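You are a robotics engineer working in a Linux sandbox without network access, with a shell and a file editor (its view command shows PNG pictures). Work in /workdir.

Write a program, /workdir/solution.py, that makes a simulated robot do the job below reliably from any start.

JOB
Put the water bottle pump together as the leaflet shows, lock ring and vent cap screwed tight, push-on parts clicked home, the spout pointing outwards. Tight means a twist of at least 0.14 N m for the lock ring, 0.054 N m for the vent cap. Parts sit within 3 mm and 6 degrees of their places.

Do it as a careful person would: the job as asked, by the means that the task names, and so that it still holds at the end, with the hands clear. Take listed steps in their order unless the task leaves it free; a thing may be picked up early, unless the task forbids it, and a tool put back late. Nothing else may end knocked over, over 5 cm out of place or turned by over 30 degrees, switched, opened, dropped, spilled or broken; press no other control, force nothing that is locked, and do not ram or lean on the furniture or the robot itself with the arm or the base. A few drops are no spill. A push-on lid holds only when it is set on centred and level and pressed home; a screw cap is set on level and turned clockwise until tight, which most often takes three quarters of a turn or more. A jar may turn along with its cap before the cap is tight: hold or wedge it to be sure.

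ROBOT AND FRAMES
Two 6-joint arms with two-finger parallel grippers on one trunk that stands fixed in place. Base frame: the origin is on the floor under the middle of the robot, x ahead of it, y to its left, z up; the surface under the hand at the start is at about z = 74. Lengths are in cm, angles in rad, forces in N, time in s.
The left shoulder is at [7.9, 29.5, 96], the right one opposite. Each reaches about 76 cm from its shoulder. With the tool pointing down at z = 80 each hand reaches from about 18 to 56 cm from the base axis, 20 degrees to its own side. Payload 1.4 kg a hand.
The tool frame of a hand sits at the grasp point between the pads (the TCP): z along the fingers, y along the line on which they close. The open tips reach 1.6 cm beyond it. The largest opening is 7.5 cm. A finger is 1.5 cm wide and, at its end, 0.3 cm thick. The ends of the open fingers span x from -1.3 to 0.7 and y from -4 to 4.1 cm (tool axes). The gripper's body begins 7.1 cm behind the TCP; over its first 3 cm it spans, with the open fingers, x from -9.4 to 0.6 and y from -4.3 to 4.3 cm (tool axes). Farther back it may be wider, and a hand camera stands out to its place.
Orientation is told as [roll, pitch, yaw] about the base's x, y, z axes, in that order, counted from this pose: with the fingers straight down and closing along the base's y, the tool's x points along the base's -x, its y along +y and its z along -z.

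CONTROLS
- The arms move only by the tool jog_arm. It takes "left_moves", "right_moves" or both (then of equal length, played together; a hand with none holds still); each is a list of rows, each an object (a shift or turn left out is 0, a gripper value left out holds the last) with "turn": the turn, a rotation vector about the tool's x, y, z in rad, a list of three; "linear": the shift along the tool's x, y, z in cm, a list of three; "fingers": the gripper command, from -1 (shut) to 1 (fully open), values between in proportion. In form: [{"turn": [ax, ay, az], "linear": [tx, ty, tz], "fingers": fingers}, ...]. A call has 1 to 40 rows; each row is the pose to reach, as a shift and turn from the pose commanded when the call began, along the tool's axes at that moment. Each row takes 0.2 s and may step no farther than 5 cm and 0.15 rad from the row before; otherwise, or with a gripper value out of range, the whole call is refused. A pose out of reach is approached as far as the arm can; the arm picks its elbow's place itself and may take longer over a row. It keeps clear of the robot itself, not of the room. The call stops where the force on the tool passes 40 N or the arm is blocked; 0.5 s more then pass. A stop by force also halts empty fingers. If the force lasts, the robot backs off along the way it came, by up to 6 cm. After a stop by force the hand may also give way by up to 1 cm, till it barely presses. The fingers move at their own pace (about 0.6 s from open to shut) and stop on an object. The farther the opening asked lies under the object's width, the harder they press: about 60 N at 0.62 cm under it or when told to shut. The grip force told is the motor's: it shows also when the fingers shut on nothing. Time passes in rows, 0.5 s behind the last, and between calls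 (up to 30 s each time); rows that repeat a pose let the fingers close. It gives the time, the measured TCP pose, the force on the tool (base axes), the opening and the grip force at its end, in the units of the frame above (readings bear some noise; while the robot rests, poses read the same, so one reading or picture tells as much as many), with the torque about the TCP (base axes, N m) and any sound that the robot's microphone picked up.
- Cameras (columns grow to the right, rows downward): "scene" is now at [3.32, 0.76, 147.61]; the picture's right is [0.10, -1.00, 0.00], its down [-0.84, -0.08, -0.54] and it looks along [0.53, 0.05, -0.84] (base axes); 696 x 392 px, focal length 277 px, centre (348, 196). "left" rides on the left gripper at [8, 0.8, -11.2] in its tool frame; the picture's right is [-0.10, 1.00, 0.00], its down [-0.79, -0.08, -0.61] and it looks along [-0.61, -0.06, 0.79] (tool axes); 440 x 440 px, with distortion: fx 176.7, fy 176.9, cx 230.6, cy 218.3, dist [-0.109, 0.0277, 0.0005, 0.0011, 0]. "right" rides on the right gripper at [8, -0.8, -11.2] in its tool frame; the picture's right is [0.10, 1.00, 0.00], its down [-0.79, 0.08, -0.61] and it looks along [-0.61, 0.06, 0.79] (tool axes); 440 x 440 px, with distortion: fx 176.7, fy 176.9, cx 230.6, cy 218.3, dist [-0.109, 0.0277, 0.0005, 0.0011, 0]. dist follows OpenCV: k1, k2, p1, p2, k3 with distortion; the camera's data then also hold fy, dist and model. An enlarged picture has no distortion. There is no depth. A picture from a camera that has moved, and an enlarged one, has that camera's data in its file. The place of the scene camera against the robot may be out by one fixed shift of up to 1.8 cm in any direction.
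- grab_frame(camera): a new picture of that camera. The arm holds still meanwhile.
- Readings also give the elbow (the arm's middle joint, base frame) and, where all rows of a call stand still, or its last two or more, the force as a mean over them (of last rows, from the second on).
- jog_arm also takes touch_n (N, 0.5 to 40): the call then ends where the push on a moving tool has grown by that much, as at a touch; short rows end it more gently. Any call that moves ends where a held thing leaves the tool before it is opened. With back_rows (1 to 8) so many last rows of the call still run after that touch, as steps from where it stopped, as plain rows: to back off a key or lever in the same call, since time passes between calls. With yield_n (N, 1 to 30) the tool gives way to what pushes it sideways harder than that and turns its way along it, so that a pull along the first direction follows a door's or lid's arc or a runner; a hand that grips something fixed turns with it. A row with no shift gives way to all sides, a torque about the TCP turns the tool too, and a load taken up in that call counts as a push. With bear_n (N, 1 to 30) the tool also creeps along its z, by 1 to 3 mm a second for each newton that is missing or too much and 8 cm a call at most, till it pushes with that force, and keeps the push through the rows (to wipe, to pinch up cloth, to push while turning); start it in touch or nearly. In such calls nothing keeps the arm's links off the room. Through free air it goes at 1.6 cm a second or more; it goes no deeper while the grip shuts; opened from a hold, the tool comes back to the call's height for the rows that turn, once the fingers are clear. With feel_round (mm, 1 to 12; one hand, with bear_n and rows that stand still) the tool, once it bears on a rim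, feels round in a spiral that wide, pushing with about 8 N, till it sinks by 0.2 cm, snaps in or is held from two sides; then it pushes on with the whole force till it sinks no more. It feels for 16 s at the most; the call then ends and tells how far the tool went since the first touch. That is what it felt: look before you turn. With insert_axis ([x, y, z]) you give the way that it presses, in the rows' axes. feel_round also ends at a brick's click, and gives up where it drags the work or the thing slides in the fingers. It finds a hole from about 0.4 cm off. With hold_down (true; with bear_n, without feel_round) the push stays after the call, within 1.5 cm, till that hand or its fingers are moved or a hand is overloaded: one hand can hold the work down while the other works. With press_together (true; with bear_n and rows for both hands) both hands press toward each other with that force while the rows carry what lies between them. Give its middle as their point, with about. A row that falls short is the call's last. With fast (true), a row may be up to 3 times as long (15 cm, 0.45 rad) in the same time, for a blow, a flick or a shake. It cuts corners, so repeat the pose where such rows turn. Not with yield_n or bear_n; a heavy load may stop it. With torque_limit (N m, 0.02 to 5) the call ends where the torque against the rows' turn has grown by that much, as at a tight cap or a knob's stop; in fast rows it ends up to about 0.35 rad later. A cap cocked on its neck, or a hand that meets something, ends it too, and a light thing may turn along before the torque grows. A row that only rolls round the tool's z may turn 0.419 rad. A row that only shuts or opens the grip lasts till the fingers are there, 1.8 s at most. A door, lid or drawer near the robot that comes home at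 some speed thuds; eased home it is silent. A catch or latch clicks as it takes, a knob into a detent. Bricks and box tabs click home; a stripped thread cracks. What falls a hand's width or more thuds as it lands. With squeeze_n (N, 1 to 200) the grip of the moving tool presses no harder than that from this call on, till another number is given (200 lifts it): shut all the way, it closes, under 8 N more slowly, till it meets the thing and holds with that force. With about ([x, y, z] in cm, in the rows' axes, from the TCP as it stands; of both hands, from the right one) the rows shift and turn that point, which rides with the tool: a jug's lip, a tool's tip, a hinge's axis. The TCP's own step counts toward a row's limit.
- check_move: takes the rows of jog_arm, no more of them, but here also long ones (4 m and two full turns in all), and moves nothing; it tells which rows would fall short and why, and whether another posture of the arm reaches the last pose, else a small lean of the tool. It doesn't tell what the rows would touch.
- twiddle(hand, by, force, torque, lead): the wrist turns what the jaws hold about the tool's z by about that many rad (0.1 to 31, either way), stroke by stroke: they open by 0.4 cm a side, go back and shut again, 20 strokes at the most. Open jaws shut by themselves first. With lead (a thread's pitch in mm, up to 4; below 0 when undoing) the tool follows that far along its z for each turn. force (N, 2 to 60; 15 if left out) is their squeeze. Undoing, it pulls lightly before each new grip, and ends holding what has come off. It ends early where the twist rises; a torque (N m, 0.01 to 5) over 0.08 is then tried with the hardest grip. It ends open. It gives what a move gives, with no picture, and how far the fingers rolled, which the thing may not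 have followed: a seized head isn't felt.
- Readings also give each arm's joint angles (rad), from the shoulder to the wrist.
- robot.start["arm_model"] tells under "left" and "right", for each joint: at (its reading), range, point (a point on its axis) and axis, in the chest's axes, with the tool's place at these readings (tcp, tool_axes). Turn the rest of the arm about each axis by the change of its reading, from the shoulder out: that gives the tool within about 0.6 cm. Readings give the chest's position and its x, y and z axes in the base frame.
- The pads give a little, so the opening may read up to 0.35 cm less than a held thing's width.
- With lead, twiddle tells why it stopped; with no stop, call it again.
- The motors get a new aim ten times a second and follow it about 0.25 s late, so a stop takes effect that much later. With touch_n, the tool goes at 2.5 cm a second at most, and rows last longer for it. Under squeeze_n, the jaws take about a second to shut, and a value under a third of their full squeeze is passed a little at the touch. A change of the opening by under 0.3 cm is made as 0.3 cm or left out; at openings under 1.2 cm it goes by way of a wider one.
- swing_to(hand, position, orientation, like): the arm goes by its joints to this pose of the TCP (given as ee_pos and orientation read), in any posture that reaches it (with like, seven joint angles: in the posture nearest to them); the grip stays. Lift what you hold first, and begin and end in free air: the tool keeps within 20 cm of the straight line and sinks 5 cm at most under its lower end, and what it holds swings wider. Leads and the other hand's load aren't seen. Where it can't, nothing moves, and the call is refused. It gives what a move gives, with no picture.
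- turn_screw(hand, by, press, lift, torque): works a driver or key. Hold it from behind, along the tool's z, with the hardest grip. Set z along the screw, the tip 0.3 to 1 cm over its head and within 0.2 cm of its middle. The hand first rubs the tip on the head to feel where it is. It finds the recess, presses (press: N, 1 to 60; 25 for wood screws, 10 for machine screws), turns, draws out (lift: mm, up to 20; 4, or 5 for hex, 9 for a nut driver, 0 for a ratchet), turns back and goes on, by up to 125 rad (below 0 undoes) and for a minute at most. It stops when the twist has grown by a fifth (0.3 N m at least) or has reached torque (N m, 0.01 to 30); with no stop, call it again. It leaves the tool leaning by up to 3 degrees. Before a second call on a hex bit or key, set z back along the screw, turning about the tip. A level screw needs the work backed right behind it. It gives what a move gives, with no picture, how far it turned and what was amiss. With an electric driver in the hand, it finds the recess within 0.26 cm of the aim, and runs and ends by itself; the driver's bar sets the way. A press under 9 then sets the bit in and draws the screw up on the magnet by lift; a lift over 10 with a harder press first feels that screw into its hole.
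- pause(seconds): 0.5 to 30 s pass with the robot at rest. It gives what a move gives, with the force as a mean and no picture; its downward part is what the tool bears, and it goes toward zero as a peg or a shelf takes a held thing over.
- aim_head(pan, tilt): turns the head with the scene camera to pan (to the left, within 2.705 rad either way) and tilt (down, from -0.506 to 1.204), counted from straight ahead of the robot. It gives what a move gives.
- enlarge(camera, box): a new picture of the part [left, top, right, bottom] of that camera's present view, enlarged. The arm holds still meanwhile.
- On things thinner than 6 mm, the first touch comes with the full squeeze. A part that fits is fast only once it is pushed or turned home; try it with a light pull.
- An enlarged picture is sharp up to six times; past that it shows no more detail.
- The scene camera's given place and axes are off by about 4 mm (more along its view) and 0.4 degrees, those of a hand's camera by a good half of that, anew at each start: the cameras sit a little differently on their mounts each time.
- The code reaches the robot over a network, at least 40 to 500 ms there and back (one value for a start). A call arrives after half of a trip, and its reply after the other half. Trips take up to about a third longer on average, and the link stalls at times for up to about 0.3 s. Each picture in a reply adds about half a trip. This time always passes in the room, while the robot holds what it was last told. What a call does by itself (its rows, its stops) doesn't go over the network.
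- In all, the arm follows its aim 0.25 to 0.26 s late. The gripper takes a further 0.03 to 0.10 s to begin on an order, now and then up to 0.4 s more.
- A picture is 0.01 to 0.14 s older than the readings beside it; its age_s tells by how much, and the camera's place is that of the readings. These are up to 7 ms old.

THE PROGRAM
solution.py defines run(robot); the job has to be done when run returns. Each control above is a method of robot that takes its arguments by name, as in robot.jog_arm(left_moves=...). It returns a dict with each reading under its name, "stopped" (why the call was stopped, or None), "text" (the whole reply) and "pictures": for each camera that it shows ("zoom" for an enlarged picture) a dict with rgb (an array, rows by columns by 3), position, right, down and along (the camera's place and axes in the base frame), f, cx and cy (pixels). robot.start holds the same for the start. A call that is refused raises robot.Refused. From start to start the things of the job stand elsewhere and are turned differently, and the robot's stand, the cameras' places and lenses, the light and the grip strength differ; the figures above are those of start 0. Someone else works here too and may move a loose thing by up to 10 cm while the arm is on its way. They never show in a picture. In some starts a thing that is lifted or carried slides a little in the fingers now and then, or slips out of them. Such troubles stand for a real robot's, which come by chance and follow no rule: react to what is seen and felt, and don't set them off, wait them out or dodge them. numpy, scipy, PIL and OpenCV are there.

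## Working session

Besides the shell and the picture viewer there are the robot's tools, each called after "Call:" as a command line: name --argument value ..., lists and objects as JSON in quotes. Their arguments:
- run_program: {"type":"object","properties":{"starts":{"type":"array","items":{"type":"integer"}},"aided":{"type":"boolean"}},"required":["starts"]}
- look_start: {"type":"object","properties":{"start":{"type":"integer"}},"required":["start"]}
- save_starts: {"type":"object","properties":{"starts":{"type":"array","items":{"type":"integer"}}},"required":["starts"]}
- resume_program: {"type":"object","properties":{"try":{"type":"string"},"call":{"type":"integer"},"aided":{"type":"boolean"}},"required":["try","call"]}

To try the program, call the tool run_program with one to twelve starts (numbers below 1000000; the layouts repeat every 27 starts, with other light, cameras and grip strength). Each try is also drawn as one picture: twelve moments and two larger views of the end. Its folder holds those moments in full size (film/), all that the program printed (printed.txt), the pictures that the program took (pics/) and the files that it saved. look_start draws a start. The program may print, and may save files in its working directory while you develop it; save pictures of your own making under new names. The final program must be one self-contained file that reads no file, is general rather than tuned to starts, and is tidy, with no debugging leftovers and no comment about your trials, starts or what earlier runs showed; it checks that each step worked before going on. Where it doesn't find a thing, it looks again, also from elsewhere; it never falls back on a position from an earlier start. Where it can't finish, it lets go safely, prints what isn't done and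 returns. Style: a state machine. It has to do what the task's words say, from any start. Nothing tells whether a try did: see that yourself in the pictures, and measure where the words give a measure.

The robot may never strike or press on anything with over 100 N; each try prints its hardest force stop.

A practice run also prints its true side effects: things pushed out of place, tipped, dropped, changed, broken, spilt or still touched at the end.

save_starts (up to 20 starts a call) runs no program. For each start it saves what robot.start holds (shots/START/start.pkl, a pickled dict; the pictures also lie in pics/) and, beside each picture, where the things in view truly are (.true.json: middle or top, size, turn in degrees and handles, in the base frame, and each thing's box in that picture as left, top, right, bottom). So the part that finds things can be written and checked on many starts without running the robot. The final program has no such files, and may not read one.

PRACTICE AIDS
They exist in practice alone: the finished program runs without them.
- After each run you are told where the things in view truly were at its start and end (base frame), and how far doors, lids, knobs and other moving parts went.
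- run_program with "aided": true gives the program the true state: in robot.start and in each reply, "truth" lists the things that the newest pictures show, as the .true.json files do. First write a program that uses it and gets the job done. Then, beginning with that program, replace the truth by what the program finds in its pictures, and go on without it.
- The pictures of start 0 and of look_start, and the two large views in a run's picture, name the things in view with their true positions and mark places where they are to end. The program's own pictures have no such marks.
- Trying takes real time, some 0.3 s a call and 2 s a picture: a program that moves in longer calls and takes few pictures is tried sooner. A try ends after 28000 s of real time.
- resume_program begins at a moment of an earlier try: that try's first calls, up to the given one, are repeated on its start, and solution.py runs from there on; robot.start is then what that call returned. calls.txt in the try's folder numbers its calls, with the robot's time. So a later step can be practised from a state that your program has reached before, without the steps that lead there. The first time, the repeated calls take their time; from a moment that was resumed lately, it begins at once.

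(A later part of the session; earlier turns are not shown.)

```bash
cd /workdir && cat src/g_arm.py
```

```text
# ---------------------------------------------------------------- moving an arm
# The joints are soft springs with friction: a joint comes to rest a lag short of its aim.
# All moves are therefore made in joint space, with the aim led by that lag.

STIFFNESS = np.array([80, 80, 80, 10, 10, 10]) * 100.0          # N cm / rad
RUN_UP = np.array([0.008, 0.02, 0.016, 0.025, 0.025, 0.025])    # a joint is set finely from this far back
EASE = np.array([0.003, 0, 0.008, 0.017, 0.009, 0.008])         # and then its aim is eased off, so that it stays
HOVER = 0.03                                                    # the shoulder's turn for the last descent
SLACK = np.array([0.0008, 0.0008, 0.001, 0.002, 0.002, 0.002])


class Setback(Exception):
    """Something didn't go as planned, and the step has to be taken up again."""


class Link:
    """The robot; every reply updates both arms."""

    def __init__(self, robot):
        self.robot, self.arms, self.heard = robot, [], ""

    def call(self, name, **arguments):
        reply = getattr(self.robot, name)(**arguments)
        if "left_ee_pos" in reply:
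            self.heard += reply["text"]
            for arm in self.arms:
                arm.read(reply)
        return reply


class Arm:
    """An arm with its gripper and camera. q are the joints as read, aim as commanded, pose is the true tool pose."""

    def __init__(self, link, side, belief):
        start = link.robot.start
        self.link, self.side, self.belief, self.chain = link, side, belief, Chain(start, side)
        self.sign = 1 if side == "left" else -1
        self.way = np.array([1, 1, 1, -1, 1, 1])
        self.lag = np.array([[7, 29, 11, 25, 20, 15], [7, 29, 23, 25, 20, 15]]) / 1000
        # Joint offsets, backlash, sag, passing slack, the base's pose and the tool's.
        self.errors = np.r_[np.zeros(6), [-0.002, -0.001, -0.001, -0.004, -0.004, -0.004], np.zeros(21)]
        belief.start(self, variance([0.03] * 6, [0.002] * 6, [0.006] * 3, SLACK, [0.4] * 3, [0.008] * 3,
                                    [0.25] * 3, [0.006] * 3))
        self.q = self.aim = np.array(start[side + "_joint angles"])[REAL_JOINTS]
        self.read(start)
        self.aim, self.load, self.mount_error = self.q.copy(), None, np.eye(4)
        self.strain, self.aim_known = np.zeros(6), True
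        self.lens = {key: value for key, value in start["pictures"][side].items() if key != "rgb"}
        self.mount = inv(self.reading) @ camera_frame(self.lens)
        self.home = np.array([-0.35, -0.15, 1.75, 1.2, np.pi / 2, 0])
        link.arms.append(self)

    # ------------------------------------------------------------ where it is

    def read(self, reply):
        def own(name):
            return np.array(reply[f"{self.side}_{name}"], float)
        self.reading = pose(own("ee_pos"), Rotation.from_euler("xyz", own("orientation")).as_matrix() @ DOWN)
        q = self.chain.inverse(self.reading)
        coarse = own("joint angles")[REAL_JOINTS]
        q = coarse if q is None or abs(q - coarse).max() > 0.02 else q
        keep = np.ones(len(self.errors))
        keep[15:21] = np.exp(-np.sqrt(abs(q - self.q)))
        self.errors *= keep
        self.belief.fade(self, keep, variance(np.zeros(15), SLACK * np.sqrt(1 - keep[15:21] ** 2), np.zeros(12)))
        self.q, self.width, self.grip_force = q, float(own("width")), float(own("grip_force"))
        self.wrench = np.r_[own("ft_force"), 100 * own("ft_torque")]

    def joint_terms(self, q, play):
        """How the first 21 errors turn the joints."""
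        pitch = np.cumsum(q[1:4])
        arms = np.sin(pitch + np.angle(self.chain.links)) * (1, 1, 0.8)
        sag = np.zeros((6, 3))
        sag[1:4] = np.diag(np.cumsum(arms[::-1])[::-1])
        return np.c_[np.eye(6), np.diag(play), sag, np.eye(6)]

    def ends(self):
        base = pose(self.chain.points[0])
        return nudged(base, self.errors[21:27]) @ inv(base), nudged(np.eye(4), self.errors[27:])

    @property
    def play(self):
        return np.tanh((self.aim - self.q) / 0.006)

    def pose_at(self, q, play=None):
        base, tool = self.ends()
        return base @ self.chain.forward(q + self.joint_terms(q, self.way if play is None else play) @ self.errors[:21]) @ tool

    @property
    def pose(self):
        return self.pose_at(self.q, self.play)

    def joints_for(self, T, room=0.06):
        """The joints, as read, that put the tool at T; None if it can't get there."""
        base, tool = self.ends()
        q = self.chain.inverse(inv(base) @ T @ inv(tool))
        if q is not None:
            q = q - self.joint_terms(q, self.way) @ self.errors[:21]
            if self.chain.room(q) >= room:
                return q
        return None

    def terms(self, point):
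        T = self.pose
        joints = self.chain.jacobian(self.q + self.errors[:6], point) @ self.joint_terms(self.q, self.play)
        return [(self, np.c_[joints, lever(self.chain.points[0], point), lever(T[:3, 3], point) @ twice(T[:3, :3])])]

    def correct(self, step):
        self.errors += step

    def believed(self, told=None):
        """Where the hand's camera truly is, given where the robot says it is."""
        return self.pose @ inv(self.mount_error) @ (self.mount if told is None else inv(self.reading) @ told)

    def beads(self, q=None, width=None, own_view=False):
        """Spheres that cover the arm: the fingers first, then the hand and the links."""
        q, width = self.q if q is None else q, self.width if width is None else width
        T, points, _ = self.chain.unfold(q + self.joint_terms(q, self.way) @ self.errors[:21])
        base, tool = self.ends()
        fingers = FINGER_BEADS + (0, width / 2, 0, 0)
        lens = np.zeros((0, 4)) if own_view else [np.r_[self.mount[:3, 3], 1.8]]
        hand = np.vstack([fingers, fingers * (1, -1, 1, 1), HAND_BEADS, lens])
        links = [np.r_[points[i] + s * (points[i + 1] - points[i]), 4.2] for i in (1, 2) for s in (0.25, 0.5, 0.75, 1)]
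        links = np.array([*links, np.r_[points[4], 3.8]])
        return np.vstack([np.c_[apply(base @ T @ tool, hand[:, :3]), hand[:, 3]],
                          np.c_[apply(base, links[:, :3]), links[:, 3]]])

    def screens(self, own_view):
        """The arm as shapes that hide things from a camera."""
        T = self.pose
        rest = self.beads(own_view=own_view)[2 * len(FINGER_BEADS) + 12:]
        return [*[(FINGER_HULLS[s], T @ pose(s * self.width / 2 * EY)) for s in (-1, 1)], (PALM, T),
                ([Beads(rest)], np.eye(4))]

    # ------------------------------------------------------------ commands

    def send(self, aims, width=None, **options):
        """Takes the aim through these joint angles, a row or more for each. Tells why it stopped, if it did."""
        path, last = [], self.aim
        for aim in aims:
            step = gap(self.chain.forward(aim), self.chain.forward(last))
            count = 1 + int(max(norm(step[:3]) / 3.6, norm(step[3:]) / 0.125, abs(aim - last).max() / 0.14))
            path += [last + (aim - last) * (i + 1) / count for i in range(count)]
            last = aim
        fingers = {} if width is None else {"fingers": float(np.clip(2 * width / OPENING - 1, -1, 1))}
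        for first in range(0, len(path), 40):
            back = inv(self.chain.forward(self.aim))
            poses = [back @ self.chain.forward(aim) for aim in path[first:first + 40]]
            rows = [{"linear": T[:3, 3].tolist(), "turn": rotvec(T[:3, :3]).tolist(), **fingers} for T in poses]
            self.aim = path[first:first + 40][-1].copy()
            reply = self.link.call("jog_arm", **{self.side + "_moves": rows}, **options)
            short = re.search(r"short by ([\d.]+) cm and ([\d.]+) rad", reply["text"])
            trouble = reply["stopped"] or (short and (float(short[1]) > 0.3 or float(short[2]) > 0.12) and short[0])
            if trouble:
                self.aim, self.aim_known = self.q + self.strain / 2, False
                return trouble
        return None

    def run(self, aims, width=None, **options):
        trouble = self.send(aims, width, **options)
        if trouble:
            raise Setback(f"the {self.side} arm stopped: {trouble}")

    def lead(self, way):
        """The lag of each joint when it goes that way."""
        return np.where(way > 0, self.lag[1], -self.lag[0]) * (way != 0)

    def learn_lag(self, aim, way):
        for j in np.flatnonzero(way):
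            seen = np.clip((aim[j] - self.q[j]) * way[j], -0.01, 0.07)
            self.lag[int(way[j] > 0), j] += 0.6 * (seen - self.lag[int(way[j] > 0), j])

    def follow(self, path, width=None, strains=None, **options):
        """Takes the joints themselves through these angles; strains are their deflections by a push."""
        aims, last = [], self.q
        lead = np.clip(self.aim - self.q - self.strain, -self.lag[0] - 0.005, self.lag[1] + 0.005)
        for q, strain in zip(path, strains or [np.zeros(6)] * len(path)):
            going = abs(q - last) > 0.002
            lead = np.where(going, self.lead(np.sign(q - last)), lead)
            if abs(q - last).max() > 0.12:
                aims.append(last + lead + 0.15 * (q - last))
            aims.append(q + lead + strain)
            last, self.strain = q, strain
        self.run(aims, width, **options)

    def strain_for(self, q, point, force, twist=0.0):
        """The deflection of the joints that pushes down at point with force and twists clockwise."""
        return self.chain.jacobian(q + self.errors[:6], point).T @ (0, 0, -force, 0, 0, -100 * twist) / STIFFNESS

    def find_aim(self):
        """After a stop the commanded pose is unknown; a move to an absolute pose, in free air, settles it."""
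        if not self.aim_known:
            T = self.chain.forward(self.q)
            self.aim, self.strain = self.q.copy(), np.zeros(6)
            self.link.call("swing_to", hand=self.side, position=T[:3, 3].tolist(), like=np.insert(self.q, 2, 0).tolist(),
                           orientation=Rotation.from_matrix(T[:3, :3] @ DOWN).as_euler("xyz").tolist())
            self.aim_known = True

    def line(self, T, step=1.2):
        """The joints along the straight way from here to T; None if part of it is out of reach."""
        here = self.pose
        d = gap(T, here)
        count = 1 + int(max(norm(d[:3]) / step, norm(d[3:]) / 0.1))
        path = [self.joints_for(nudged(here, d * (i + 1) / count), room=0.03) for i in range(count)]
        return None if any(q is None for q in path) else path

    def slide_to(self, T, width=None, step=1.2, **options):
        path = self.line(T, step)
        if path is None:
            raise Setback(f"the {self.side} arm can't go straight there")
        self.follow(path, width, **options)

    def set_joints(self, target, chosen):
        """Sets the chosen joints finely: each steps back and comes up from its usual side."""
        way = self.way * chosen
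        behind = (target - self.q) * way > RUN_UP
        back = np.where(chosen, target - way * RUN_UP + self.lead(np.where(behind, way, -way)), self.aim)
        end = np.where(chosen, target + self.lead(way), self.aim)
        self.run([back, back, back, (back + end) / 2, end, end, end, end - way * EASE])
        self.learn_lag(end, way)

    def nearest(self, T, point, chosen, weights):
        """The joints that come nearest to T when only the chosen ones turn, and the weighted miss at point."""
        local, q = apply(inv(T), point), self.q.copy()
        play = np.where(chosen, self.way, self.play)
        for _ in range(4):
            here = self.pose_at(q, play)
            miss = weights * np.r_[point - apply(here, local), gap(T, here)[3:]]
            J = weights[:, None] * self.chain.jacobian(q + self.errors[:6], apply(here, local))[:, chosen]
            q[chosen] += np.linalg.lstsq(J, miss, rcond=None)[0]
        return q, miss

    def hover(self, T, point, within=0.08, tilt=0.02, turn=0.05, height=HOVER):
        """Stands so that the shoulder alone, coming down, takes the tool to T. Tells if it had to move."""
        weights = 1 / np.array([within, within, within, tilt, tilt, turn])
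        for attempt in range(7):
            for joints, enough in (([1], 1.0), ([0, 1, 3], 0.7), ([0, 1, 3, 4, 5], 0.7), (range(6), np.inf)):
                chosen = np.isin(range(6), joints)
                q, miss = self.nearest(T, point, chosen, weights)
                if max(norm(miss[:3]), norm(miss[3:5]), abs(miss[5])) < enough * (1 + 0.1 * attempt):
                    break
            q[1] -= height
            chosen &= abs(q - self.q) > 0.0004
            chosen[1] = abs(q[1] - self.q[1]) > 0.3 * height
            if not chosen.any():
                return attempt > 0
            self.set_joints(q, chosen)
        return True

    def descend(self, T, point):
        """Comes down from hovering, by the shoulder alone, till point is at its height or touches."""
        shoulder = np.arange(6) == 1
        q, _ = self.nearest(T, point, shoulder, np.array([0, 0, 1, 0, 0, 0]))
        end = np.where(shoulder, q + np.maximum(self.lead(self.way), 0.026), self.aim)
        self.run([(self.aim + end) / 2, end])
        for _ in range(2):
            if q[1] - self.q[1] > 0.003:
                self.run([self.aim + shoulder * (q[1] - self.q[1] + 0.002)])

    def sink(self, T, point, depth):
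        """Goes straight down the line of T by depth, by the shoulder and the wrist alone."""
        top = apply(self.pose @ inv(T), point)[2] - point[2]
        moving, weights = np.isin(range(6), [1, 3]), np.array([1, 1, 3, 0, 0, 0])
        heights = top - np.linspace(0, depth, 1 + int(np.ceil(depth / 0.3)))[1:]
        self.follow([self.nearest(lifted(T, h), point + h * EZ, moving, weights)[0] for h in heights])

    def push(self, point, force):
        """Pushes straight down at point, from where it is, and eases off again."""
        rest = self.q + self.lead(self.way) * (0, 1, 0, 0.5, 0, 0)
        strain = self.strain_for(self.q, point, force)
        self.run([rest + share * strain for share in (0.2, 0.4, 0.6, 0.8, 0.9, 1, 1, 1)])
        reached = self.pose
        self.run([self.q + share * strain for share in (0.7, 0.35, 0)])
        return reached

    def circle(self, T, point, angles):
        """The joints for tool pose T turned clockwise, by each of these angles, about the vertical through point."""
        path = [self.joints_for(pose(point, rot(-a * EZ)) @ pose(-point) @ T, room=0.04) for a in angles]
        return path[:next((i for i, q in enumerate(path) if q is None), len(path))]

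    def open(self, width):
        self.run([self.aim] * 2, min(width, OPENING))

    def shut(self, force):
        self.run([self.aim] * 3, 0, squeeze_n=force)
```

```bash
cd /workdir && cat src/h_sight.py
```

```text
# ---------------------------------------------------------------- seeing

class Head:
    """The scene camera."""

    side = "scene"

    def __init__(self, link, belief):
        link.call("aim_head", pan=0.0, tilt=1.03)
        self.lens = {k: v for k, v in link.call("grab_frame", camera="scene")["pictures"]["scene"].items() if k != "rgb"}
        self.errors = np.zeros(6)
        belief.start(self, variance([1.0] * 3, [0.007] * 3))

    def believed(self, told=None):
        return nudged(camera_frame(self.lens) if told is None else told, self.errors)

    def terms(self, point):
        return [(self, lever(self.believed()[:3, 3], point))]

    def correct(self, step):
        self.errors += step


def tints(rgb):
    """log(red / green), log(blue / green) and log brightness of each pixel."""
    logs = np.log(cv2.GaussianBlur(rgb.astype(np.float32), (0, 0), 0.6) + 8)
    return np.dstack([logs[..., 0] - logs[..., 1], logs[..., 2] - logs[..., 1], logs.max(2)])


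class Table:
    """The table top in a picture of the scene camera: its colour, its near edge and what stands tall on it."""

    CELL = 0.5
    TALL = 28.0
    CHEST = 21.0        # the robot's chest hides what is nearer

    def __init__(self, view, screens):
        x, y = np.meshgrid(np.arange(8, 100, self.CELL), np.arange(-80, 80, self.CELL), indexing="ij")
        self.cells = np.dstack([x, y, np.full_like(x, TABLE)])
        pixels = view.project(self.cells)
        coarse = hidden(screens, self.cells[::2, ::2].reshape(-1, 3), view.eye).reshape(x[::2, ::2].shape)
        covered = ndimage.binary_dilation(coarse, iterations=2).repeat(2, 0).repeat(2, 1)
        seen = view.inside(pixels) & ~covered
        top = view.sample(tints(view.rgb), pixels)
        middle = top[seen & (abs(x - 46) < 12) & (abs(y) < 36)]
        self.wood = np.median(middle[middle[:, 2] > np.percentile(middle[:, 2], 30)], axis=0)
        top -= self.wood
        self.inward, self.edge = self.near_edge(top[..., 2], seen & (abs(y) < 50) & (x > self.CHEST))
        foreign = (np.hypot(top[..., 0], top[..., 1]) > 0.11) & seen & (self.inside(self.cells) > 6)
        foreign = ndimage.uniform_filter(foreign.astype(float), 5) > 0.5
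        foreign = ndimage.binary_fill_holes(foreign)
        core = ndimage.distance_transform_edt(np.pad(foreign, 12, mode="edge"))[12:-12, 12:-12] * self.CELL > 5.5
        self.tall = foreign & (ndimage.distance_transform_edt(~core) * self.CELL < 8)
        self.small = foreign & ~self.tall & (top[..., 2] > -0.5)
        self.wall_distance = ndimage.distance_transform_edt(~self.tall) * self.CELL

    def near_edge(self, light, seen):
        """The innermost of the sharp straight steps from dark to light, as a direction and a distance."""
        slope = np.dstack(np.gradient(light))[seen]
        found = [(0.3, self.CHEST, 0.0)]
        for angle in np.radians(np.arange(-56, 57)):
            d = ((self.cells[seen] @ heading(angle) + 100) / self.CELL).astype(int)
            count = np.bincount(d)
            step = np.bincount(d, np.clip(slope @ heading(angle)[:2] / 0.12, -1, 1)) / np.maximum(count, 90)
            distance = (np.arange(len(step)) + 0.5) * self.CELL - 100
            step[distance > 40] = 0
            found += [(step[i], distance[i], angle) for i in np.flatnonzero(step == ndimage.maximum_filter1d(step, 7))]
        best, _, angle = max(found)
        return heading(angle), max(d for step, d, a in found if abs(a - angle) < 0.02 and step >= 0.6 * best)

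    def inside(self, points):
        return np.asarray(points) @ self.inward - self.edge

    def from_walls(self, points):
        index = ((np.asarray(points)[..., :2] - self.cells[0, 0, :2]) / self.CELL).round().astype(int)
        index = np.clip(index, 0, np.array(self.tall.shape) - 1)
        return self.wall_distance[index[..., 0], index[..., 1]]

    def account_for(self, view, parts):
        """Makes columns (x, y, radius, top) of the small things that are none of the parts."""
        outlines = [apply(part.pose, part.skin()) for part in parts]
        self.edge = min([self.edge] + [(p @ self.inward).min() - 1.5 for p in outlines])
        shadows = np.vstack([view.eye + (p - view.eye) * (TABLE - view.eye[2]) / (p[:, 2:] - view.eye[2])
                             for p in outlines])
        labels, count = ndimage.label(ndimage.binary_closing(self.small, iterations=2))
        self.strangers = np.zeros((0, 4))
        for i in range(count):
            cells = self.cells[labels == i + 1]
            centre = cells.mean(0)
            if len(cells) > 12 and np.linalg.norm(shadows - centre, axis=1).min() > 3.5:
                radius = min(np.linalg.norm(cells - centre, axis=1).max(), 8) + 0.5
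                self.strangers = np.vstack([self.strangers, (*centre[:2], radius, TABLE + min(1.3 * radius, 8))])

    def spots(self, view, kind, raised):
        """Places on the table that have the colour of this kind of part, the likeliest first."""
        t = tints(view.rgb) - self.wood
        along = t[..., :2] @ unit(kind.colour) / norm(kind.colour)
        across = abs(t[..., :2] @ unit([kind.colour[1], -kind.colour[0]])) / norm(kind.colour)
        white = norm(kind.colour) < 0.25
        match = (along > 0.55) & (along < 1.7) & (across < 0.42 * along) & (t[..., 2] > (-0.45 if white else -1.1))
        labels, _ = ndimage.label(ndimage.binary_closing(match, iterations=2) | match)
        found = []
        for i, box in enumerate(ndimage.find_objects(labels)):
            rows, columns = np.nonzero(labels[box] == i + 1)
            if not 4 <= len(rows) <= 2000:
                continue
            pixels = np.c_[columns + box[1].start, rows + box[0].start]
            place = view.on_plane(pixels.mean(0), TABLE + raised + min(kind.middle[2], kind.width / 2))
            if self.inside(place) < -10 or self.from_walls(place) == 0 or place[0] > 85 or abs(place[1]) > 65:
                continue
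            size = 4 * np.sqrt(np.linalg.eigvalsh(np.cov(pixels.T)) + 0.3) * norm(place - view.eye) / view.f
            colour = np.median(t[pixels[:, 1], pixels[:, 0], :2], axis=0)
            miss = norm(np.log(size / (kind.across, 1.7 * kind.radius))) + norm(colour - kind.colour) / norm(kind.colour)
            found.append((miss, place))
        return [place for miss, place in sorted(found, key=lambda f: f[0]) if miss < 2]


class Sight:
    """Takes pictures, fits parts to them and hands the results to the belief."""

    def __init__(self, link, belief, parts):
        self.link, self.belief, self.parts = link, belief, parts
        self.head = Head(link, belief)
        self.table = None

    def zoom(self, camera, point=None, radius=0.0):
        """An enlarged picture round a point; without one, the camera's whole view."""
        lens = camera.lens
        size = np.array([696, 392] if camera is self.head else [440, 440])
        centre, half = size / 2, size / 2
        if point is not None:
            c = apply(inv(camera.believed()), point)
            x = c[:2] / max(c[2], 1.0)
            k1, k2 = lens.get("dist", (0, 0))[:2]
            r2 = min(x @ x, 2.0)
            half = half * np.clip(radius / norm(c) * lens["f"] / half[1], 1 / 6, 1)
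            centre = np.clip(x * (1 + k1 * r2 + k2 * r2 * r2) * lens["f"] + (lens["cx"], lens["cy"]), half, size - half)
        box = np.r_[centre - half, centre + half].round().astype(int).tolist()
        view = View(self.link.call("enlarge", camera=camera.side, box=box)["pictures"]["zoom"])
        view.camera, view.frame = camera, camera.believed(view.told)
        return view

    def screens(self, camera, part=None):
        """What may hide the part from that camera."""
        screens = [screen for arm in self.link.arms for screen in arm.screens(arm is camera)]
        for other in self.parts if part else ():
            if other is not part and other.known and other not in part.fitted:
                if norm(other.middle - part.middle) < other.kind.radius + part.kind.radius + 5:
                    screens.append((other.kind.shape, other.pose))
        return screens

    def calibrate_lens(self, arm):
        """Finds how the camera sits on the hand, from the open fingertips. Tells if it saw them."""
        view = self.zoom(arm, apply(arm.pose, -0.3 * EZ), 5.0)
        view.frame = inv(arm.reading) @ view.told
        tips = [(FINGERTIPS, np.eye(4))]
        starts = [T for d in (-0.6, 0, 0.6) for T in slide(view, tips, pose(d * unit(view.eye)), 0.8, count=1)]
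        fit = max((refine(view, tips, T, spread(0.3, 0.0005)) for T in starts), key=lambda f: f.score)
        if fit.score > 0.55:
            arm.mount_error = fit.T
        return fit.score > 0.55

    def freedom(self, part):
        """How far the part may have got, unseen, from where it was: a covariance in its parent's frame."""
        if part.parent is None:
            return variance(1.0, 1.0, 0, 0, 0, 0 if part.kind.round and part.upright else 0.15)
        if isinstance(part.parent, Arm):
            return variance(0.4, 0.05, 0.4, 0.03, 0.15, 0.05)
        return variance(0.15, 0.15, 0.5, 0.08, 0.08, 0.1)

    def fit(self, view, part, reach=0.0):
        """The best fit of the part within reach of where it is believed to be."""
        view.frame = view.camera.believed(view.told)
        T, shapes, screens = part.pose, part.shapes(), self.screens(view.camera, part)
        H = self.belief.rows(part, view.camera, T[:3, 3])
        known = H @ self.belief.cov @ H.T
        turn = twice(np.eye(3) if part.parent is None else part.parent.pose[:3, :3])
        prior = np.linalg.inv(2 * known + turn @ self.freedom(part) @ turn.T + variance([0.03] * 3, [0.006] * 3))
        best = refine(view, shapes, T, prior, screens)
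        reach = max(reach, 3 * np.sqrt(np.trace(known[:3, :3])))
        if best.score < 0.72:
            starts = slide(view, shapes, T, reach + 0.5, screens)
            if isinstance(part.parent, Arm) and best.score < 0.6:
                pads = part.parent.pose @ pose(EZ)
                starts += [pads @ pose(R=rot(a * EY)) @ inv(pads) @ T for a in (0.13, -0.13, 0.28, -0.28, 0.45, -0.45)]
            for start in starts:
                other = refine(view, shapes, start, prior, screens, expected=T)
                best = other if other.score > best.score + 0.04 and other.count > 0.6 * best.count else best
        best.pull = (best.info + prior) @ gap(best.T, T)
        return best

    def measure(self, view, part, reach=0.0, least=0.5):
        """Fits the part and takes the result in. Tells if the part was seen."""
        fit = self.fit(view, part, reach)
        if fit.score < least or fit.count < 25:
            return False
        sight = part.middle - view.eye
        pixel = norm(sight) / view.f
        bias = variance([0.6 * pixel] * 3, [0.006 + 0.7 * pixel / part.kind.radius] * 3)
        bias[:3, :3] += np.outer(sight, sight) * (0.002 + 0.4 * pixel / (part.kind.width / 2)) ** 2
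        A = lever(part.middle, part.pose[:3, 3])
        damp = np.linalg.inv(np.eye(6) + fit.info @ A @ bias @ A.T)
        info, pull = damp @ fit.info, damp @ fit.pull
        H = self.belief.rows(part, view.camera, part.pose[:3, 3])
        surprise = pull @ np.linalg.solve(info + info @ H @ self.belief.cov @ H.T @ info + 1e-6 * np.eye(6), pull)
        if surprise > 25:
            part.loosen(self.freedom(part))
        self.belief.update(H, info, pull)
        return True

    def look(self, camera, part, reach=0.0, least=0.5):
        """One picture of one part."""
        points = apply(part.pose, part.skin())
        middle = (points.min(0) + points.max(0)) / 2
        view = self.zoom(camera, middle, np.linalg.norm(points - middle, axis=1).max() + 0.5 + reach)
        return self.measure(view, part, reach, least)

    def survey(self):
        view = self.zoom(self.head)
        self.table = Table(view, self.screens(self.head))
        return view

    def identify(self, view, part, place, screens):
        """The best fit of a part at rest near a place."""
        view.frame = view.camera.believed(view.told)
        kind, shapes, best = part.kind, part.shapes(), Fit(None, 0.0, 0, None)
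        H = self.belief.rows(Fixed, view.camera, place)
        doubt = H @ self.belief.cov @ H.T
        rests = [np.eye(4), *kind.lying]
        for rest in rests[::-1] if kind in (PIPE, SPOUT) else rests:
            level = abs(rest[2, 2]) > 0.97
            prior = np.linalg.inv(doubt + variance(2, 2, 0.03, [0.003 if level else 0.02] * 2, 0.3))
            tries = []
            for yaw in [0] if kind.round and level else np.arange(16) * np.pi / 8:
                T = pose(R=rot(yaw * EZ)) @ rest
                T[:3, 3] += np.r_[place[:2] - apply(T, kind.middle)[:2], TABLE]
                for start in slide(view, shapes, T, 2.0 + len(part.fitted) / 4, count=2 if kind.round and level else 1):
                    tries.append(refine(view, shapes, start, prior, blurs=(7, 3.5)))
            for rough in sorted(tries, key=lambda f: -f.score)[:4]:
                fit = refine(view, shapes, rough.T, prior, screens, blurs=(3, 1.5, 1, 0.9))
                best = fit if fit.score > best.score and fit.count > 30 else best
            if best.score > 0.68 and kind is not SPOUT:
                break
        return best

    def close_up(self, camera, place, radius, views):
        """An enlarged picture that shows this place: one of the views, or a new one."""
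        for view in views:
            if view.inside(view.project(place), radius / norm(place - view.eye) * view.f):
                return view
        views.append(self.zoom(camera, place, max(9.0, radius + 1)))
        return views[-1]

    def search(self, part, whole, views):
        """Looks for a part by its colours and its outline. Tells if it was found."""
        taken = [p for p in self.parts if p.local is not None and p.parent is None and p is not part]
        sought = [(part.kind, 0.0)] + [(p.kind, p.local[2, 3]) for p in part.fitted if p.kind in (BALL, RING)]
        spots = [place for kind, raised in sought[::-1] for place in self.table.spots(whole, kind, raised)
                 if all(norm((p.middle - place)[:2]) > p.kind.across / 2 + 0.3 for p in taken)]
        best, best_view = Fit(None, 0.52, 0, None), None
        for place in spots[:5]:
            view = self.close_up(whole.camera, place, part.kind.radius + 1.5 + len(part.fitted) / 2, views)
            fit = self.identify(view, part, place, self.screens(whole.camera))
            best, best_view = (fit, view) if fit.score > best.score else (best, best_view)
            if best.score > 0.68:
                break
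        if best_view is not None:
            part.rest(set_down(part.kind, best.T, best_view.eye), within=2.0)
            self.measure(best_view, part)
        return best_view is not None

    def find(self):
        """Checks with the scene camera where the loose parts are, and searches for those that aren't there."""
        whole, views = self.survey(), []
        loose = [p for p in self.parts if p.parent is None]
        for part in loose:
            if part.local is not None:
                points = apply(part.pose, part.skin())
                if hidden(self.screens(self.head, part), points, whole.eye).mean() < 0.4:
                    view = self.close_up(self.head, points.mean(0), np.ptp(points, axis=0).max() / 2 + 0.5, views)
                    if not self.measure(view, part, least=0.6):
                        part.local = None
        for part in loose:
            if part.local is None:
                self.search(part, whole, views)
        self.table.account_for(whole, [p for p in loose if p.local is not None])


class Fixed:
    """Anything that is known without error."""

    @staticmethod
    def terms(point):
        return []


def set_down(kind, T, eye):
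    """The resting pose on the table that is nearest to T, as seen from eye."""
    rest = max([np.eye(4), *kind.lying], key=lambda r: r[2, :3] @ T[2, :3])
    R = T[:3, :3] @ rest[:3, :3].T
    down = pose(R=rot(EZ * np.arctan2(R[1, 0] - R[0, 1], R[0, 0] + R[1, 1]))) @ rest
    d = T[:3, 3] - eye
    down[:3, 3] = eye + d * (TABLE + rest[2, 3] - eye[2]) / d[2]
    return down
```

```bash
cd /workdir && cat src/i_plan.py src/j_hands.py src/k_bench.py
```

```text
# ---------------------------------------------------------------- planning

class Room:
    """What one arm has to keep clear of, as things stand."""

    def __init__(self, sight, arm, leave_out=(), other=None):
        self.arm, self.table = arm, sight.table
        standing = [p for p in sight.parts if p.local is not None and p.parent is None and p not in leave_out]
        self.columns = np.vstack([self.table.strangers, *(part.columns() for part in standing)])
        if other is None:
            partner = next(a for a in sight.link.arms if a is not arm)
            other = partner.beads()
        self.other = other

    def distance(self, beads):
        """The least distance from these spheres to the things on the table."""
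        beads = beads[beads[:, 2] - beads[:, 3] < TABLE + Table.TALL + 3]
        if not len(beads):
            return 9.0
        wall = np.maximum(self.table.from_walls(beads), beads[:, 2] - TABLE - Table.TALL) - beads[:, 3]
        aside = cdist(beads[:, :2], self.columns[:, :2]) - self.columns[:, 2]
        over = beads[:, 2:3] - self.columns[:, 3]
        d = np.hypot(np.maximum(aside, 0), np.maximum(over, 0)) + np.minimum(np.maximum(aside, over), 0)
        return min(wall.min() + 0.5, (d - beads[:, 3:]).min(initial=9.0))

    def clearance(self, q, width=None, carried=None, low=False):
        """The arm's least distance from anything. With low, the fingers may come down to the table."""
        beads = self.arm.beads(q, width)
        if carried is not None:
            beads = np.vstack([np.c_[apply(self.arm.pose_at(q), carried), np.full(len(carried), 0.1)], beads])
        height = (beads[:, 2] - beads[:, 3] - TABLE)[-BULKY_BEADS if low else 0:].min()
        near = self.other[self.other[:, 3] > 1] if abs(self.other[0, 1] - beads[0, 1]) > 25 else self.other
        partner = (cdist(beads[:, :3], near[:, :3]) - beads[:, 3:] - near[:, 3]).min()
        trunk = (np.hypot(np.maximum(beads[:, 0] - 11, 0), np.maximum(abs(beads[:, 1]) - 16, 0)) - beads[:, 3]).min()
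        return min(self.distance(beads), height, partner, trunk)

    def along(self, path, **how):
        """The least clearance on the way through these joint angles."""
        least = np.inf
        for a, b in zip(path, path[1:]):
            count = 1 + int((abs(b - a) * (50, 50, 40, 25, 18, 12)).max() / 2)
            least = min(least, *(self.clearance(a + (b - a) * (i + 1) / count, **how) for i in range(count)))
        return least

    def route(self, goal, width, carried):
        """Joint angles that lead to the goal well clear of everything."""
        arm, how = self.arm, dict(width=width, carried=carried)
        enough = min(2.5, self.clearance(arm.q, **how) - 0.2, self.clearance(goal, **how) - 0.2)

        def raised(q, by):
            return np.clip(q + by * np.array([0, -1, 0.1, 0.6, 0, 0]), arm.chain.low + 0.06, arm.chain.high - 0.06)

        def drawn_in(q, by):
            return q + by * (np.r_[q[0], arm.home[1:]] - q)

        vias = [[]] + [[raised(arm.q, by), raised(goal, by)] for by in (0.1, 0.2, 0.35)]
        vias += [[raised(arm.q, a), drawn_in(raised(arm.q, a), b), drawn_in(raised(goal, a), b), raised(goal, a)]
                 for a in (0.03, 0.15, 0.3) for b in (0.5, 1.0)]
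        best = (-np.inf, None)
        for via in vias:
            best = max(best, (self.along([arm.q, *via, goal], **how), [*via, goal]), key=lambda b: b[0])
            if best[0] >= enough:
                break
        if best[0] < min(0.5, enough - 0.5):
            raise Setback(f"no clear way for the {arm.side} arm")
        return best[1]


class Grasp:
    """A way to take a part: the arm, the tool's pose in the part's frame, and the widths."""

    def __init__(self, arm, part, T, width, slant):
        self.arm, self.tool, self.width, self.slant = arm, inv(part.pose) @ T, width, slant
        self.opening = min(width + 1.8, OPENING)
        self.rise = max(apply(part.pose, part.kind.skin)[:, 2].max() + 2.2 - apply(T, TIP * EZ)[2], 3.5)

    def above(self, T):
        """Where the hand waits before it goes down to T."""
        return pose(T[:3, 3] + self.rise * (EZ - 0.6 * T[:3, 2] * (1, 1, 0)), T[:3, :3])


def tip_at(place, R):
    """The tool pose with these axes whose fingertips' lowest point is at place."""
    return pose(place - R @ (0.1 - 0.6 * np.clip(R[2, 0] / 0.55, -1, 1), 0, TIP), R)


def grasps(arm, part):
    """The ways in which the arm might take the part where it is."""
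    kind, T = part.kind, part.pose
    ahead = azimuth(T[:3, 3] - arm.chain.points[0])
    if abs(T[2, 2]) > 0.9 and kind is not SPOUT:
        foot = apply(T, kind.skin)[:, 2].min()
        place = np.r_[T[:2, 3], foot + kind.hold - TIP]
        for lean in (0, 0.2, 0.4, 0.6, 0.78):
            for turn in np.arange(-1.8, 1.9, 0.3) if lean < 0.3 else np.arange(-0.9, 1, 0.3):
                yield Grasp(arm, part, tip_at(place, tool_axes(ahead + turn, lean)), kind.width, lean)
        return
    axis = unit(T[:3, 0 if kind is SPOUT else 2] * (1, 1, 0))
    for sense in (1, -1):
        spot, width = {SPOUT: ((3.55 - 0.35 * sense, 0, 2.02), 1.0), PIPE: ((0, 0, 0.75), 1.91)}.get(
            kind, ((0, 0, min(kind.height / 2, 2.3)), kind.width))
        centre = apply(T, spot)
        for lean in (0, 0.2, -0.2, 0.45, 0.75):
            for roll in (0, 0.25, -0.25, 0.5, -0.5):
                R = rot(axis * roll) @ tool_axes(azimuth(sense * axis), lean)
                depth = min(0.7, (centre[2] - TABLE - 0.17 - abs(R[2, 1]) * (width / 2 + 1.1)) / np.cos(roll))
                if depth > 0.05:
                    place = centre - depth * rot(axis * roll) @ EZ
                    yield Grasp(arm, part, tip_at(place, R), width, np.hypot(lean, 2 * roll))


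def standing(room, grasp, T, carried=None):
    """How well the arm can go down to tool pose T and up again: the clearance, or None if it can't."""
    down, up = room.arm.joints_for(T, 0.1), room.arm.joints_for(grasp.above(T), 0.08)
    if down is None or up is None:
        return None
    clear = min(room.clearance(q, grasp.opening, low=True) for q in (down, (down + up) / 2, up))
    return min(clear, 2.5, 8 * room.arm.chain.room(down)) if clear > 0.5 else None


# ---------------------------------------------------------------- taking and putting

class Lost(Setback):
    """A part isn't where it was believed to be."""

    def __init__(self, part):
        super().__init__(f"the {part.kind.name} is not where it was")
        self.part = part


class Hands:
    """The two arms' everyday skills."""

    def __init__(self, robot):
        self.link, self.belief = Link(robot), Belief()
        self.arms = [Arm(self.link, side, self.belief) for side in ("left", "right")]
        self.parts = {kind: Part(kind, self.belief) for kind in (SEAL, DISH, BALL, CAGE, RING, CAP, TOP, SPOUT, BELLOWS, BODY, PIPE)}
        self.body, dish, ball = self.parts[BODY], self.parts[DISH], self.parts[BALL]
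        ball.local, ball.parent, dish.fitted = pose(0.4 * EZ), dish, [ball]
        self.belief.start(ball, variance([0.03] * 3, [0.01] * 3))
        self.sight = Sight(self.link, self.belief, list(self.parts.values()))

    def partner(self, arm):
        return self.arms[arm is self.arms[0]]

    def room(self, arm, leave_out=(), alone=False):
        partner = self.partner(arm)
        return Room(self.sight, arm, leave_out, partner.beads(partner.home) if alone else None)

    def travel(self, arm, goal, width=None):
        """Goes to these joint angles by a clear way."""
        arm.find_aim()
        carried = None if arm.load is None else apply(arm.load.local, arm.load.skin())
        arm.follow(self.room(arm).route(goal, max(arm.width, width or 0), carried), width)
        self.check_load(arm)

    def park(self, arm):
        if abs(arm.q - arm.home).max() > 0.1:
            self.travel(arm, arm.home)

    def check_load(self, arm):
        part = arm.load
        if part is not None and arm.width < 0.6 * arm.held_width:
            arm.load, part.parent, part.local = None, None, None
            raise Lost(part)

    def viewpoint(self, arm, point, turn, lean, distance):
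        """Joints from which the hand's camera sees the point just ahead of the fingers; None if there are none."""
        R = tool_axes(azimuth(point - arm.chain.points[0]) + turn, lean)
        lens = arm.mount[:3, 3]
        q = arm.joints_for(pose(point - R @ (lens + distance * unit(np.array([3.5, 0, 1.5]) - lens)), R), 0.1)
        return q if q is not None and self.room(arm).clearance(q) > 3.5 else None

    def calibrate(self, arm):
        """Learns the arm's errors by looking at the parts from a few sides."""
        self.park(self.partner(arm))
        loose = [p for p in self.parts.values() if p.local is not None and p.parent is None]
        lens_known, seen = False, 0
        for spot, turn, lean in (((40, 12), 0, 0.15), ((44, 0), 1.2, 0.1), ((40, 28), -1.2, 0.1), ((58, 8), 0, 0.6),
                                 ((34, 0), -0.7, 0.0), ((48, 20), 0.5, 0.4)):
            spot = np.array([spot[0], arm.sign * spot[1], TABLE])
            for part in sorted(loose, key=lambda p: norm(p.middle - spot) - 2 * p.kind.across):
                q = self.viewpoint(arm, part.middle, turn, lean, 25.0)
                if q is not None:
                    self.travel(arm, q, OPENING)
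                    lens_known = lens_known or self.sight.calibrate_lens(arm)
                    view = self.sight.zoom(arm, part.middle, 10.0)
                    for near in sorted(loose, key=lambda p: norm(p.middle - part.middle))[:4]:
                        if view.inside(view.project(near.middle), 25):
                            seen += self.sight.measure(view, near, least=0.6)
                    break
            if seen >= 9:
                break
        return lens_known and seen >= 3

    def choose_grasp(self, part, cost):
        """The grasp with the most room and the least cost, and what cost made of it; cost gives None for a useless one."""
        options = []
        for arm in self.arms:
            room = self.room(arm, [part, part.parent], alone=True)
            for grasp in grasps(arm, part):
                clear = standing(room, grasp, part.pose @ grasp.tool)
                if clear is not None:
                    q = arm.joints_for(part.pose @ grasp.tool)
                    options.append((2 * grasp.slant + 0.25 * abs(q[5]) - clear, grasp))
        best = (np.inf, None, None)
        for own, grasp in sorted(options, key=lambda option: option[0]):
            if own < best[0]:
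                more = cost(grasp)
                if more is not None and own + more[0] < best[0]:
                    best = (own + more[0], grasp, more[1])
        return best[1:]

    def take(self, part, grasp, force):
        """Looks, goes down round the part, looks again and grips."""
        arm, sign = grasp.arm, part.parent or part
        self.park(self.partner(arm))
        planned = part.pose
        self.travel(arm, arm.joints_for(grasp.above(planned @ grasp.tool), 0.03), grasp.opening)
        if not self.sight.look(arm, sign, reach=1.5):
            raise Lost(sign)
        if norm(gap(part.pose, planned) * (1, 1, 1, 5, 5, 5)) > 2.0:
            raise Setback(f"the {part.kind.name} has moved")
        T = part.pose @ grasp.tool
        arm.slide_to(lifted(T, 1.4))
        arm.hover(T, apply(T, TIP * EZ), within=0.25, tilt=0.03)
        if not self.sight.look(arm, sign, least=0.4):
            arm.slide_to(grasp.above(T))
            raise Lost(sign)
        T = part.pose @ grasp.tool
        arm.hover(T, apply(T, TIP * EZ), within=0.12, tilt=0.02)
        arm.descend(T, apply(T, TIP * EZ))
        self.grip(arm, part, grasp.width, force)

    def grip(self, arm, part, width, force):
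        """Shuts the fingers on a part that lies between them."""
        local = inv(arm.pose) @ part.pose
        arm.shut(force)
        if not width - 0.6 < arm.width < width + 0.35:
            arm.open(width + 1.8)
            arm.slide_to(lifted(arm.pose, 4))
            raise Lost(part)
        if part.parent is not None and part in part.parent.fitted:
            part.parent.fitted.remove(part)
        if part.upright and part.kind.round:
            local[1, 3] = local[1, 2] * (local[2, 3] - 0.5) / local[2, 2]
        part.put(arm.pose @ local, arm, variance(0.1, 0.12, 0.12, 0.02, 0.03, 0.03))
        arm.load, arm.held_width = part, arm.width

    def lift(self, arm, height):
        """Lifts what the hand holds, and looks how it sits in the fingers."""
        part, T = arm.load, arm.pose
        arm.slide_to(pose(T[:3, 3] + height * (EZ - 0.6 * T[:3, 2] * (1, 1, 0)), T[:3, :3]))
        self.check_load(arm)

    def release(self, arm, by=1.2):
        arm.open(arm.width + by)
        part, arm.load = arm.load, None
        return part

    def put_down(self, arm, grasp, place):
        """Sets what the hand holds on the table with this pose."""
        part = arm.load
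        self.travel(arm, arm.joints_for(grasp.above(place @ grasp.tool), 0.03))
        self.sight.look(arm, part)
        T = lifted(place, -0.05) @ inv(part.local)
        arm.slide_to(lifted(T, 1.4))
        arm.hover(T, place[:3, 3], within=0.5, tilt=0.025, turn=0.1)
        arm.descend(T, place[:3, 3])
        self.check_load(arm)
        self.release(arm, 1.8)
        part.rest(set_down(part.kind, part.pose, part.pose[:3, 3] + 100 * EZ))
        arm.slide_to(grasp.above(arm.pose))


# ---------------------------------------------------------------- bringing parts to the pump

class Bench(Hands):
    """Decides where things are put, and gets a part into the hand that fits it."""

    def free_spots(self, leave_out):
        """Places on the table, each with its distance from the nearest thing, edge or wall."""
        table = self.sight.table
        spots = np.array([(x, y, TABLE) for x in np.arange(22, 62, 2.0) for y in np.arange(-40, 41, 2.0)])
        columns = self.room(self.arms[0], leave_out).columns
        clear = (cdist(spots[:, :2], columns[:, :2]) - columns[:, 2]).min(1, initial=20.0)
        return spots, np.min([clear, table.inside(spots) - 1, table.from_walls(spots) - 3], axis=0)

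    def staging(self, part, taker):
        """Free places, the best first, from which that arm can take the part easily."""
        spots, clear = self.free_spots([part])
        clear -= part.kind.radius
        reach = np.linalg.norm((spots - taker.chain.points[0])[:, :2], axis=1)
        pump = np.linalg.norm(spots - self.body.pose[:3, 3], axis=1) if part is not self.body else 20.0
        cost = np.maximum(abs(reach - 37) - 5, 0) / 4 + np.maximum(5 - clear, 0) + np.maximum(17 - pump, 0) / 3
        usable = np.flatnonzero((clear > 1.5) & (reach > 25) & (reach < 49) & (pump > 9))
        return [(cost[i], spots[i]) for i in usable[np.argsort(cost[usable])]]

    def placing(self, grasp, part, places):
        """The cost and pose of the best of these places (cost, spot, yaw or None) that the grasp can reach."""
        arm, T = grasp.arm, part.pose
        room, best, tried = self.room(arm, [part], alone=True), (np.inf, None), 0
        held = azimuth((T @ grasp.tool)[:3, 1]) - np.pi / 2
        for cost, spot, yaw in places:
            if cost >= best[0] or tried > 12:
                break
            ahead = azimuth(spot - arm.chain.points[0])
            for turn in [ahead + t - held for t in (0, 0.6, -0.6, 1.2, -1.2)] if yaw is None else [yaw]:
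                R = rot(turn * EZ)
                place = pose(spot + R @ (T[:3, 3] - (*part.middle[:2], TABLE)), R @ T[:3, :3])
                if arm.joints_for(grasp.above(place @ grasp.tool), 0.08) is not None:
                    tried += 1
                    clear = standing(room, grasp, place @ grasp.tool)
                    if clear is not None and cost + 2.5 - clear < best[0]:
                        best = (cost + 2.5 - clear, place)
        return None if best[1] is None else best

    def move(self, part, places, force):
        """Carries a part to one of these places. Tells if there was a way."""
        grasp, place = self.choose_grasp(part, lambda grasp: self.placing(grasp, part, places))
        if grasp is None:
            return False
        self.take(part, grasp, force)
        self.lift(grasp.arm, 4)
        self.put_down(grasp.arm, grasp, place)
        return True

    def approaches(self, arm, kind, tool):
        """The cost and the part's seated pose for each way in which the arm, holding it so, can fit it."""
        room = self.room(arm, [self.body, self.parts[kind]], alone=True)
        seat, found = self.body.pose @ kind.seat, []
        for turn in np.arange(24) * np.pi / 12 if kind.round else [0]:
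            place = seat @ pose(R=rot(turn * EZ))
            down, up = (arm.joints_for(lifted(place, h) @ tool, 0.1) for h in (0, kind.entry + 4))
            if down is not None and up is not None:
                clear = min(2.5, *(room.clearance(q, kind.width + 1.5) for q in (down, up)))
                if clear > 0.5:
                    found.append((2.5 - clear + 0.5 * abs(down[5]) + 3 * abs(down[4] - np.pi / 2), place))
        return sorted(found, key=lambda f: f[0])

    def fetch(self, part, arm, force):
        """Takes the part so that this arm can fit it, or else brings it nearer. Tells if the arm holds it."""
        def cost(grasp):
            if grasp.arm is not arm or grasp.slant > 0.25 or not part.upright:
                return None
            return next(iter(self.approaches(arm, part.kind, grasp.tool)), None)

        grasp, _ = self.choose_grasp(part, cost)
        if grasp is not None:
            self.take(part, grasp, force)
            self.lift(arm, 4)
            return True
        if not self.move(part, [(cost, spot, None) for cost, spot in self.staging(part, arm)], force):
            raise Setback(f"no way to bring the {part.kind.name}")
        return False

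    def look_at_both(self, camera, part):
        seen = self.sight.look(camera, self.body, least=0.45)
        return self.sight.look(camera, part, least=0.45) and seen

    def line_up(self, arm, part, height):
        """Brings the part over its seat and lands it at this height above it. Returns the part's turn on the seat."""
        ways = self.approaches(arm, part.kind, inv(part.local))
        if not ways:
            raise Setback(f"the {part.kind.name} can't be fitted as it is held")
        turn = inv(self.body.pose) @ ways[0][1]

        def tool(above):
            return lifted(self.body.pose @ turn, above) @ inv(part.local)

        self.travel(arm, arm.joints_for(tool(height + 4), 0.03))
        if not self.look_at_both(arm, part):
            raise Lost(self.body)
        arm.slide_to(tool(height + 1.4))
        for attempt in range(4):
            point = (tool(height) @ part.local)[:3, 3]
            if not arm.hover(tool(height), point, within=0.05 + 0.02 * attempt, tilt=0.02) and attempt:
                break
            if not self.look_at_both(arm, part):
                raise Lost(self.body)
            if attempt == 0:
                self.look_at_both(self.sight.head, part)
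        arm.descend(tool(height), point)
        return turn
```

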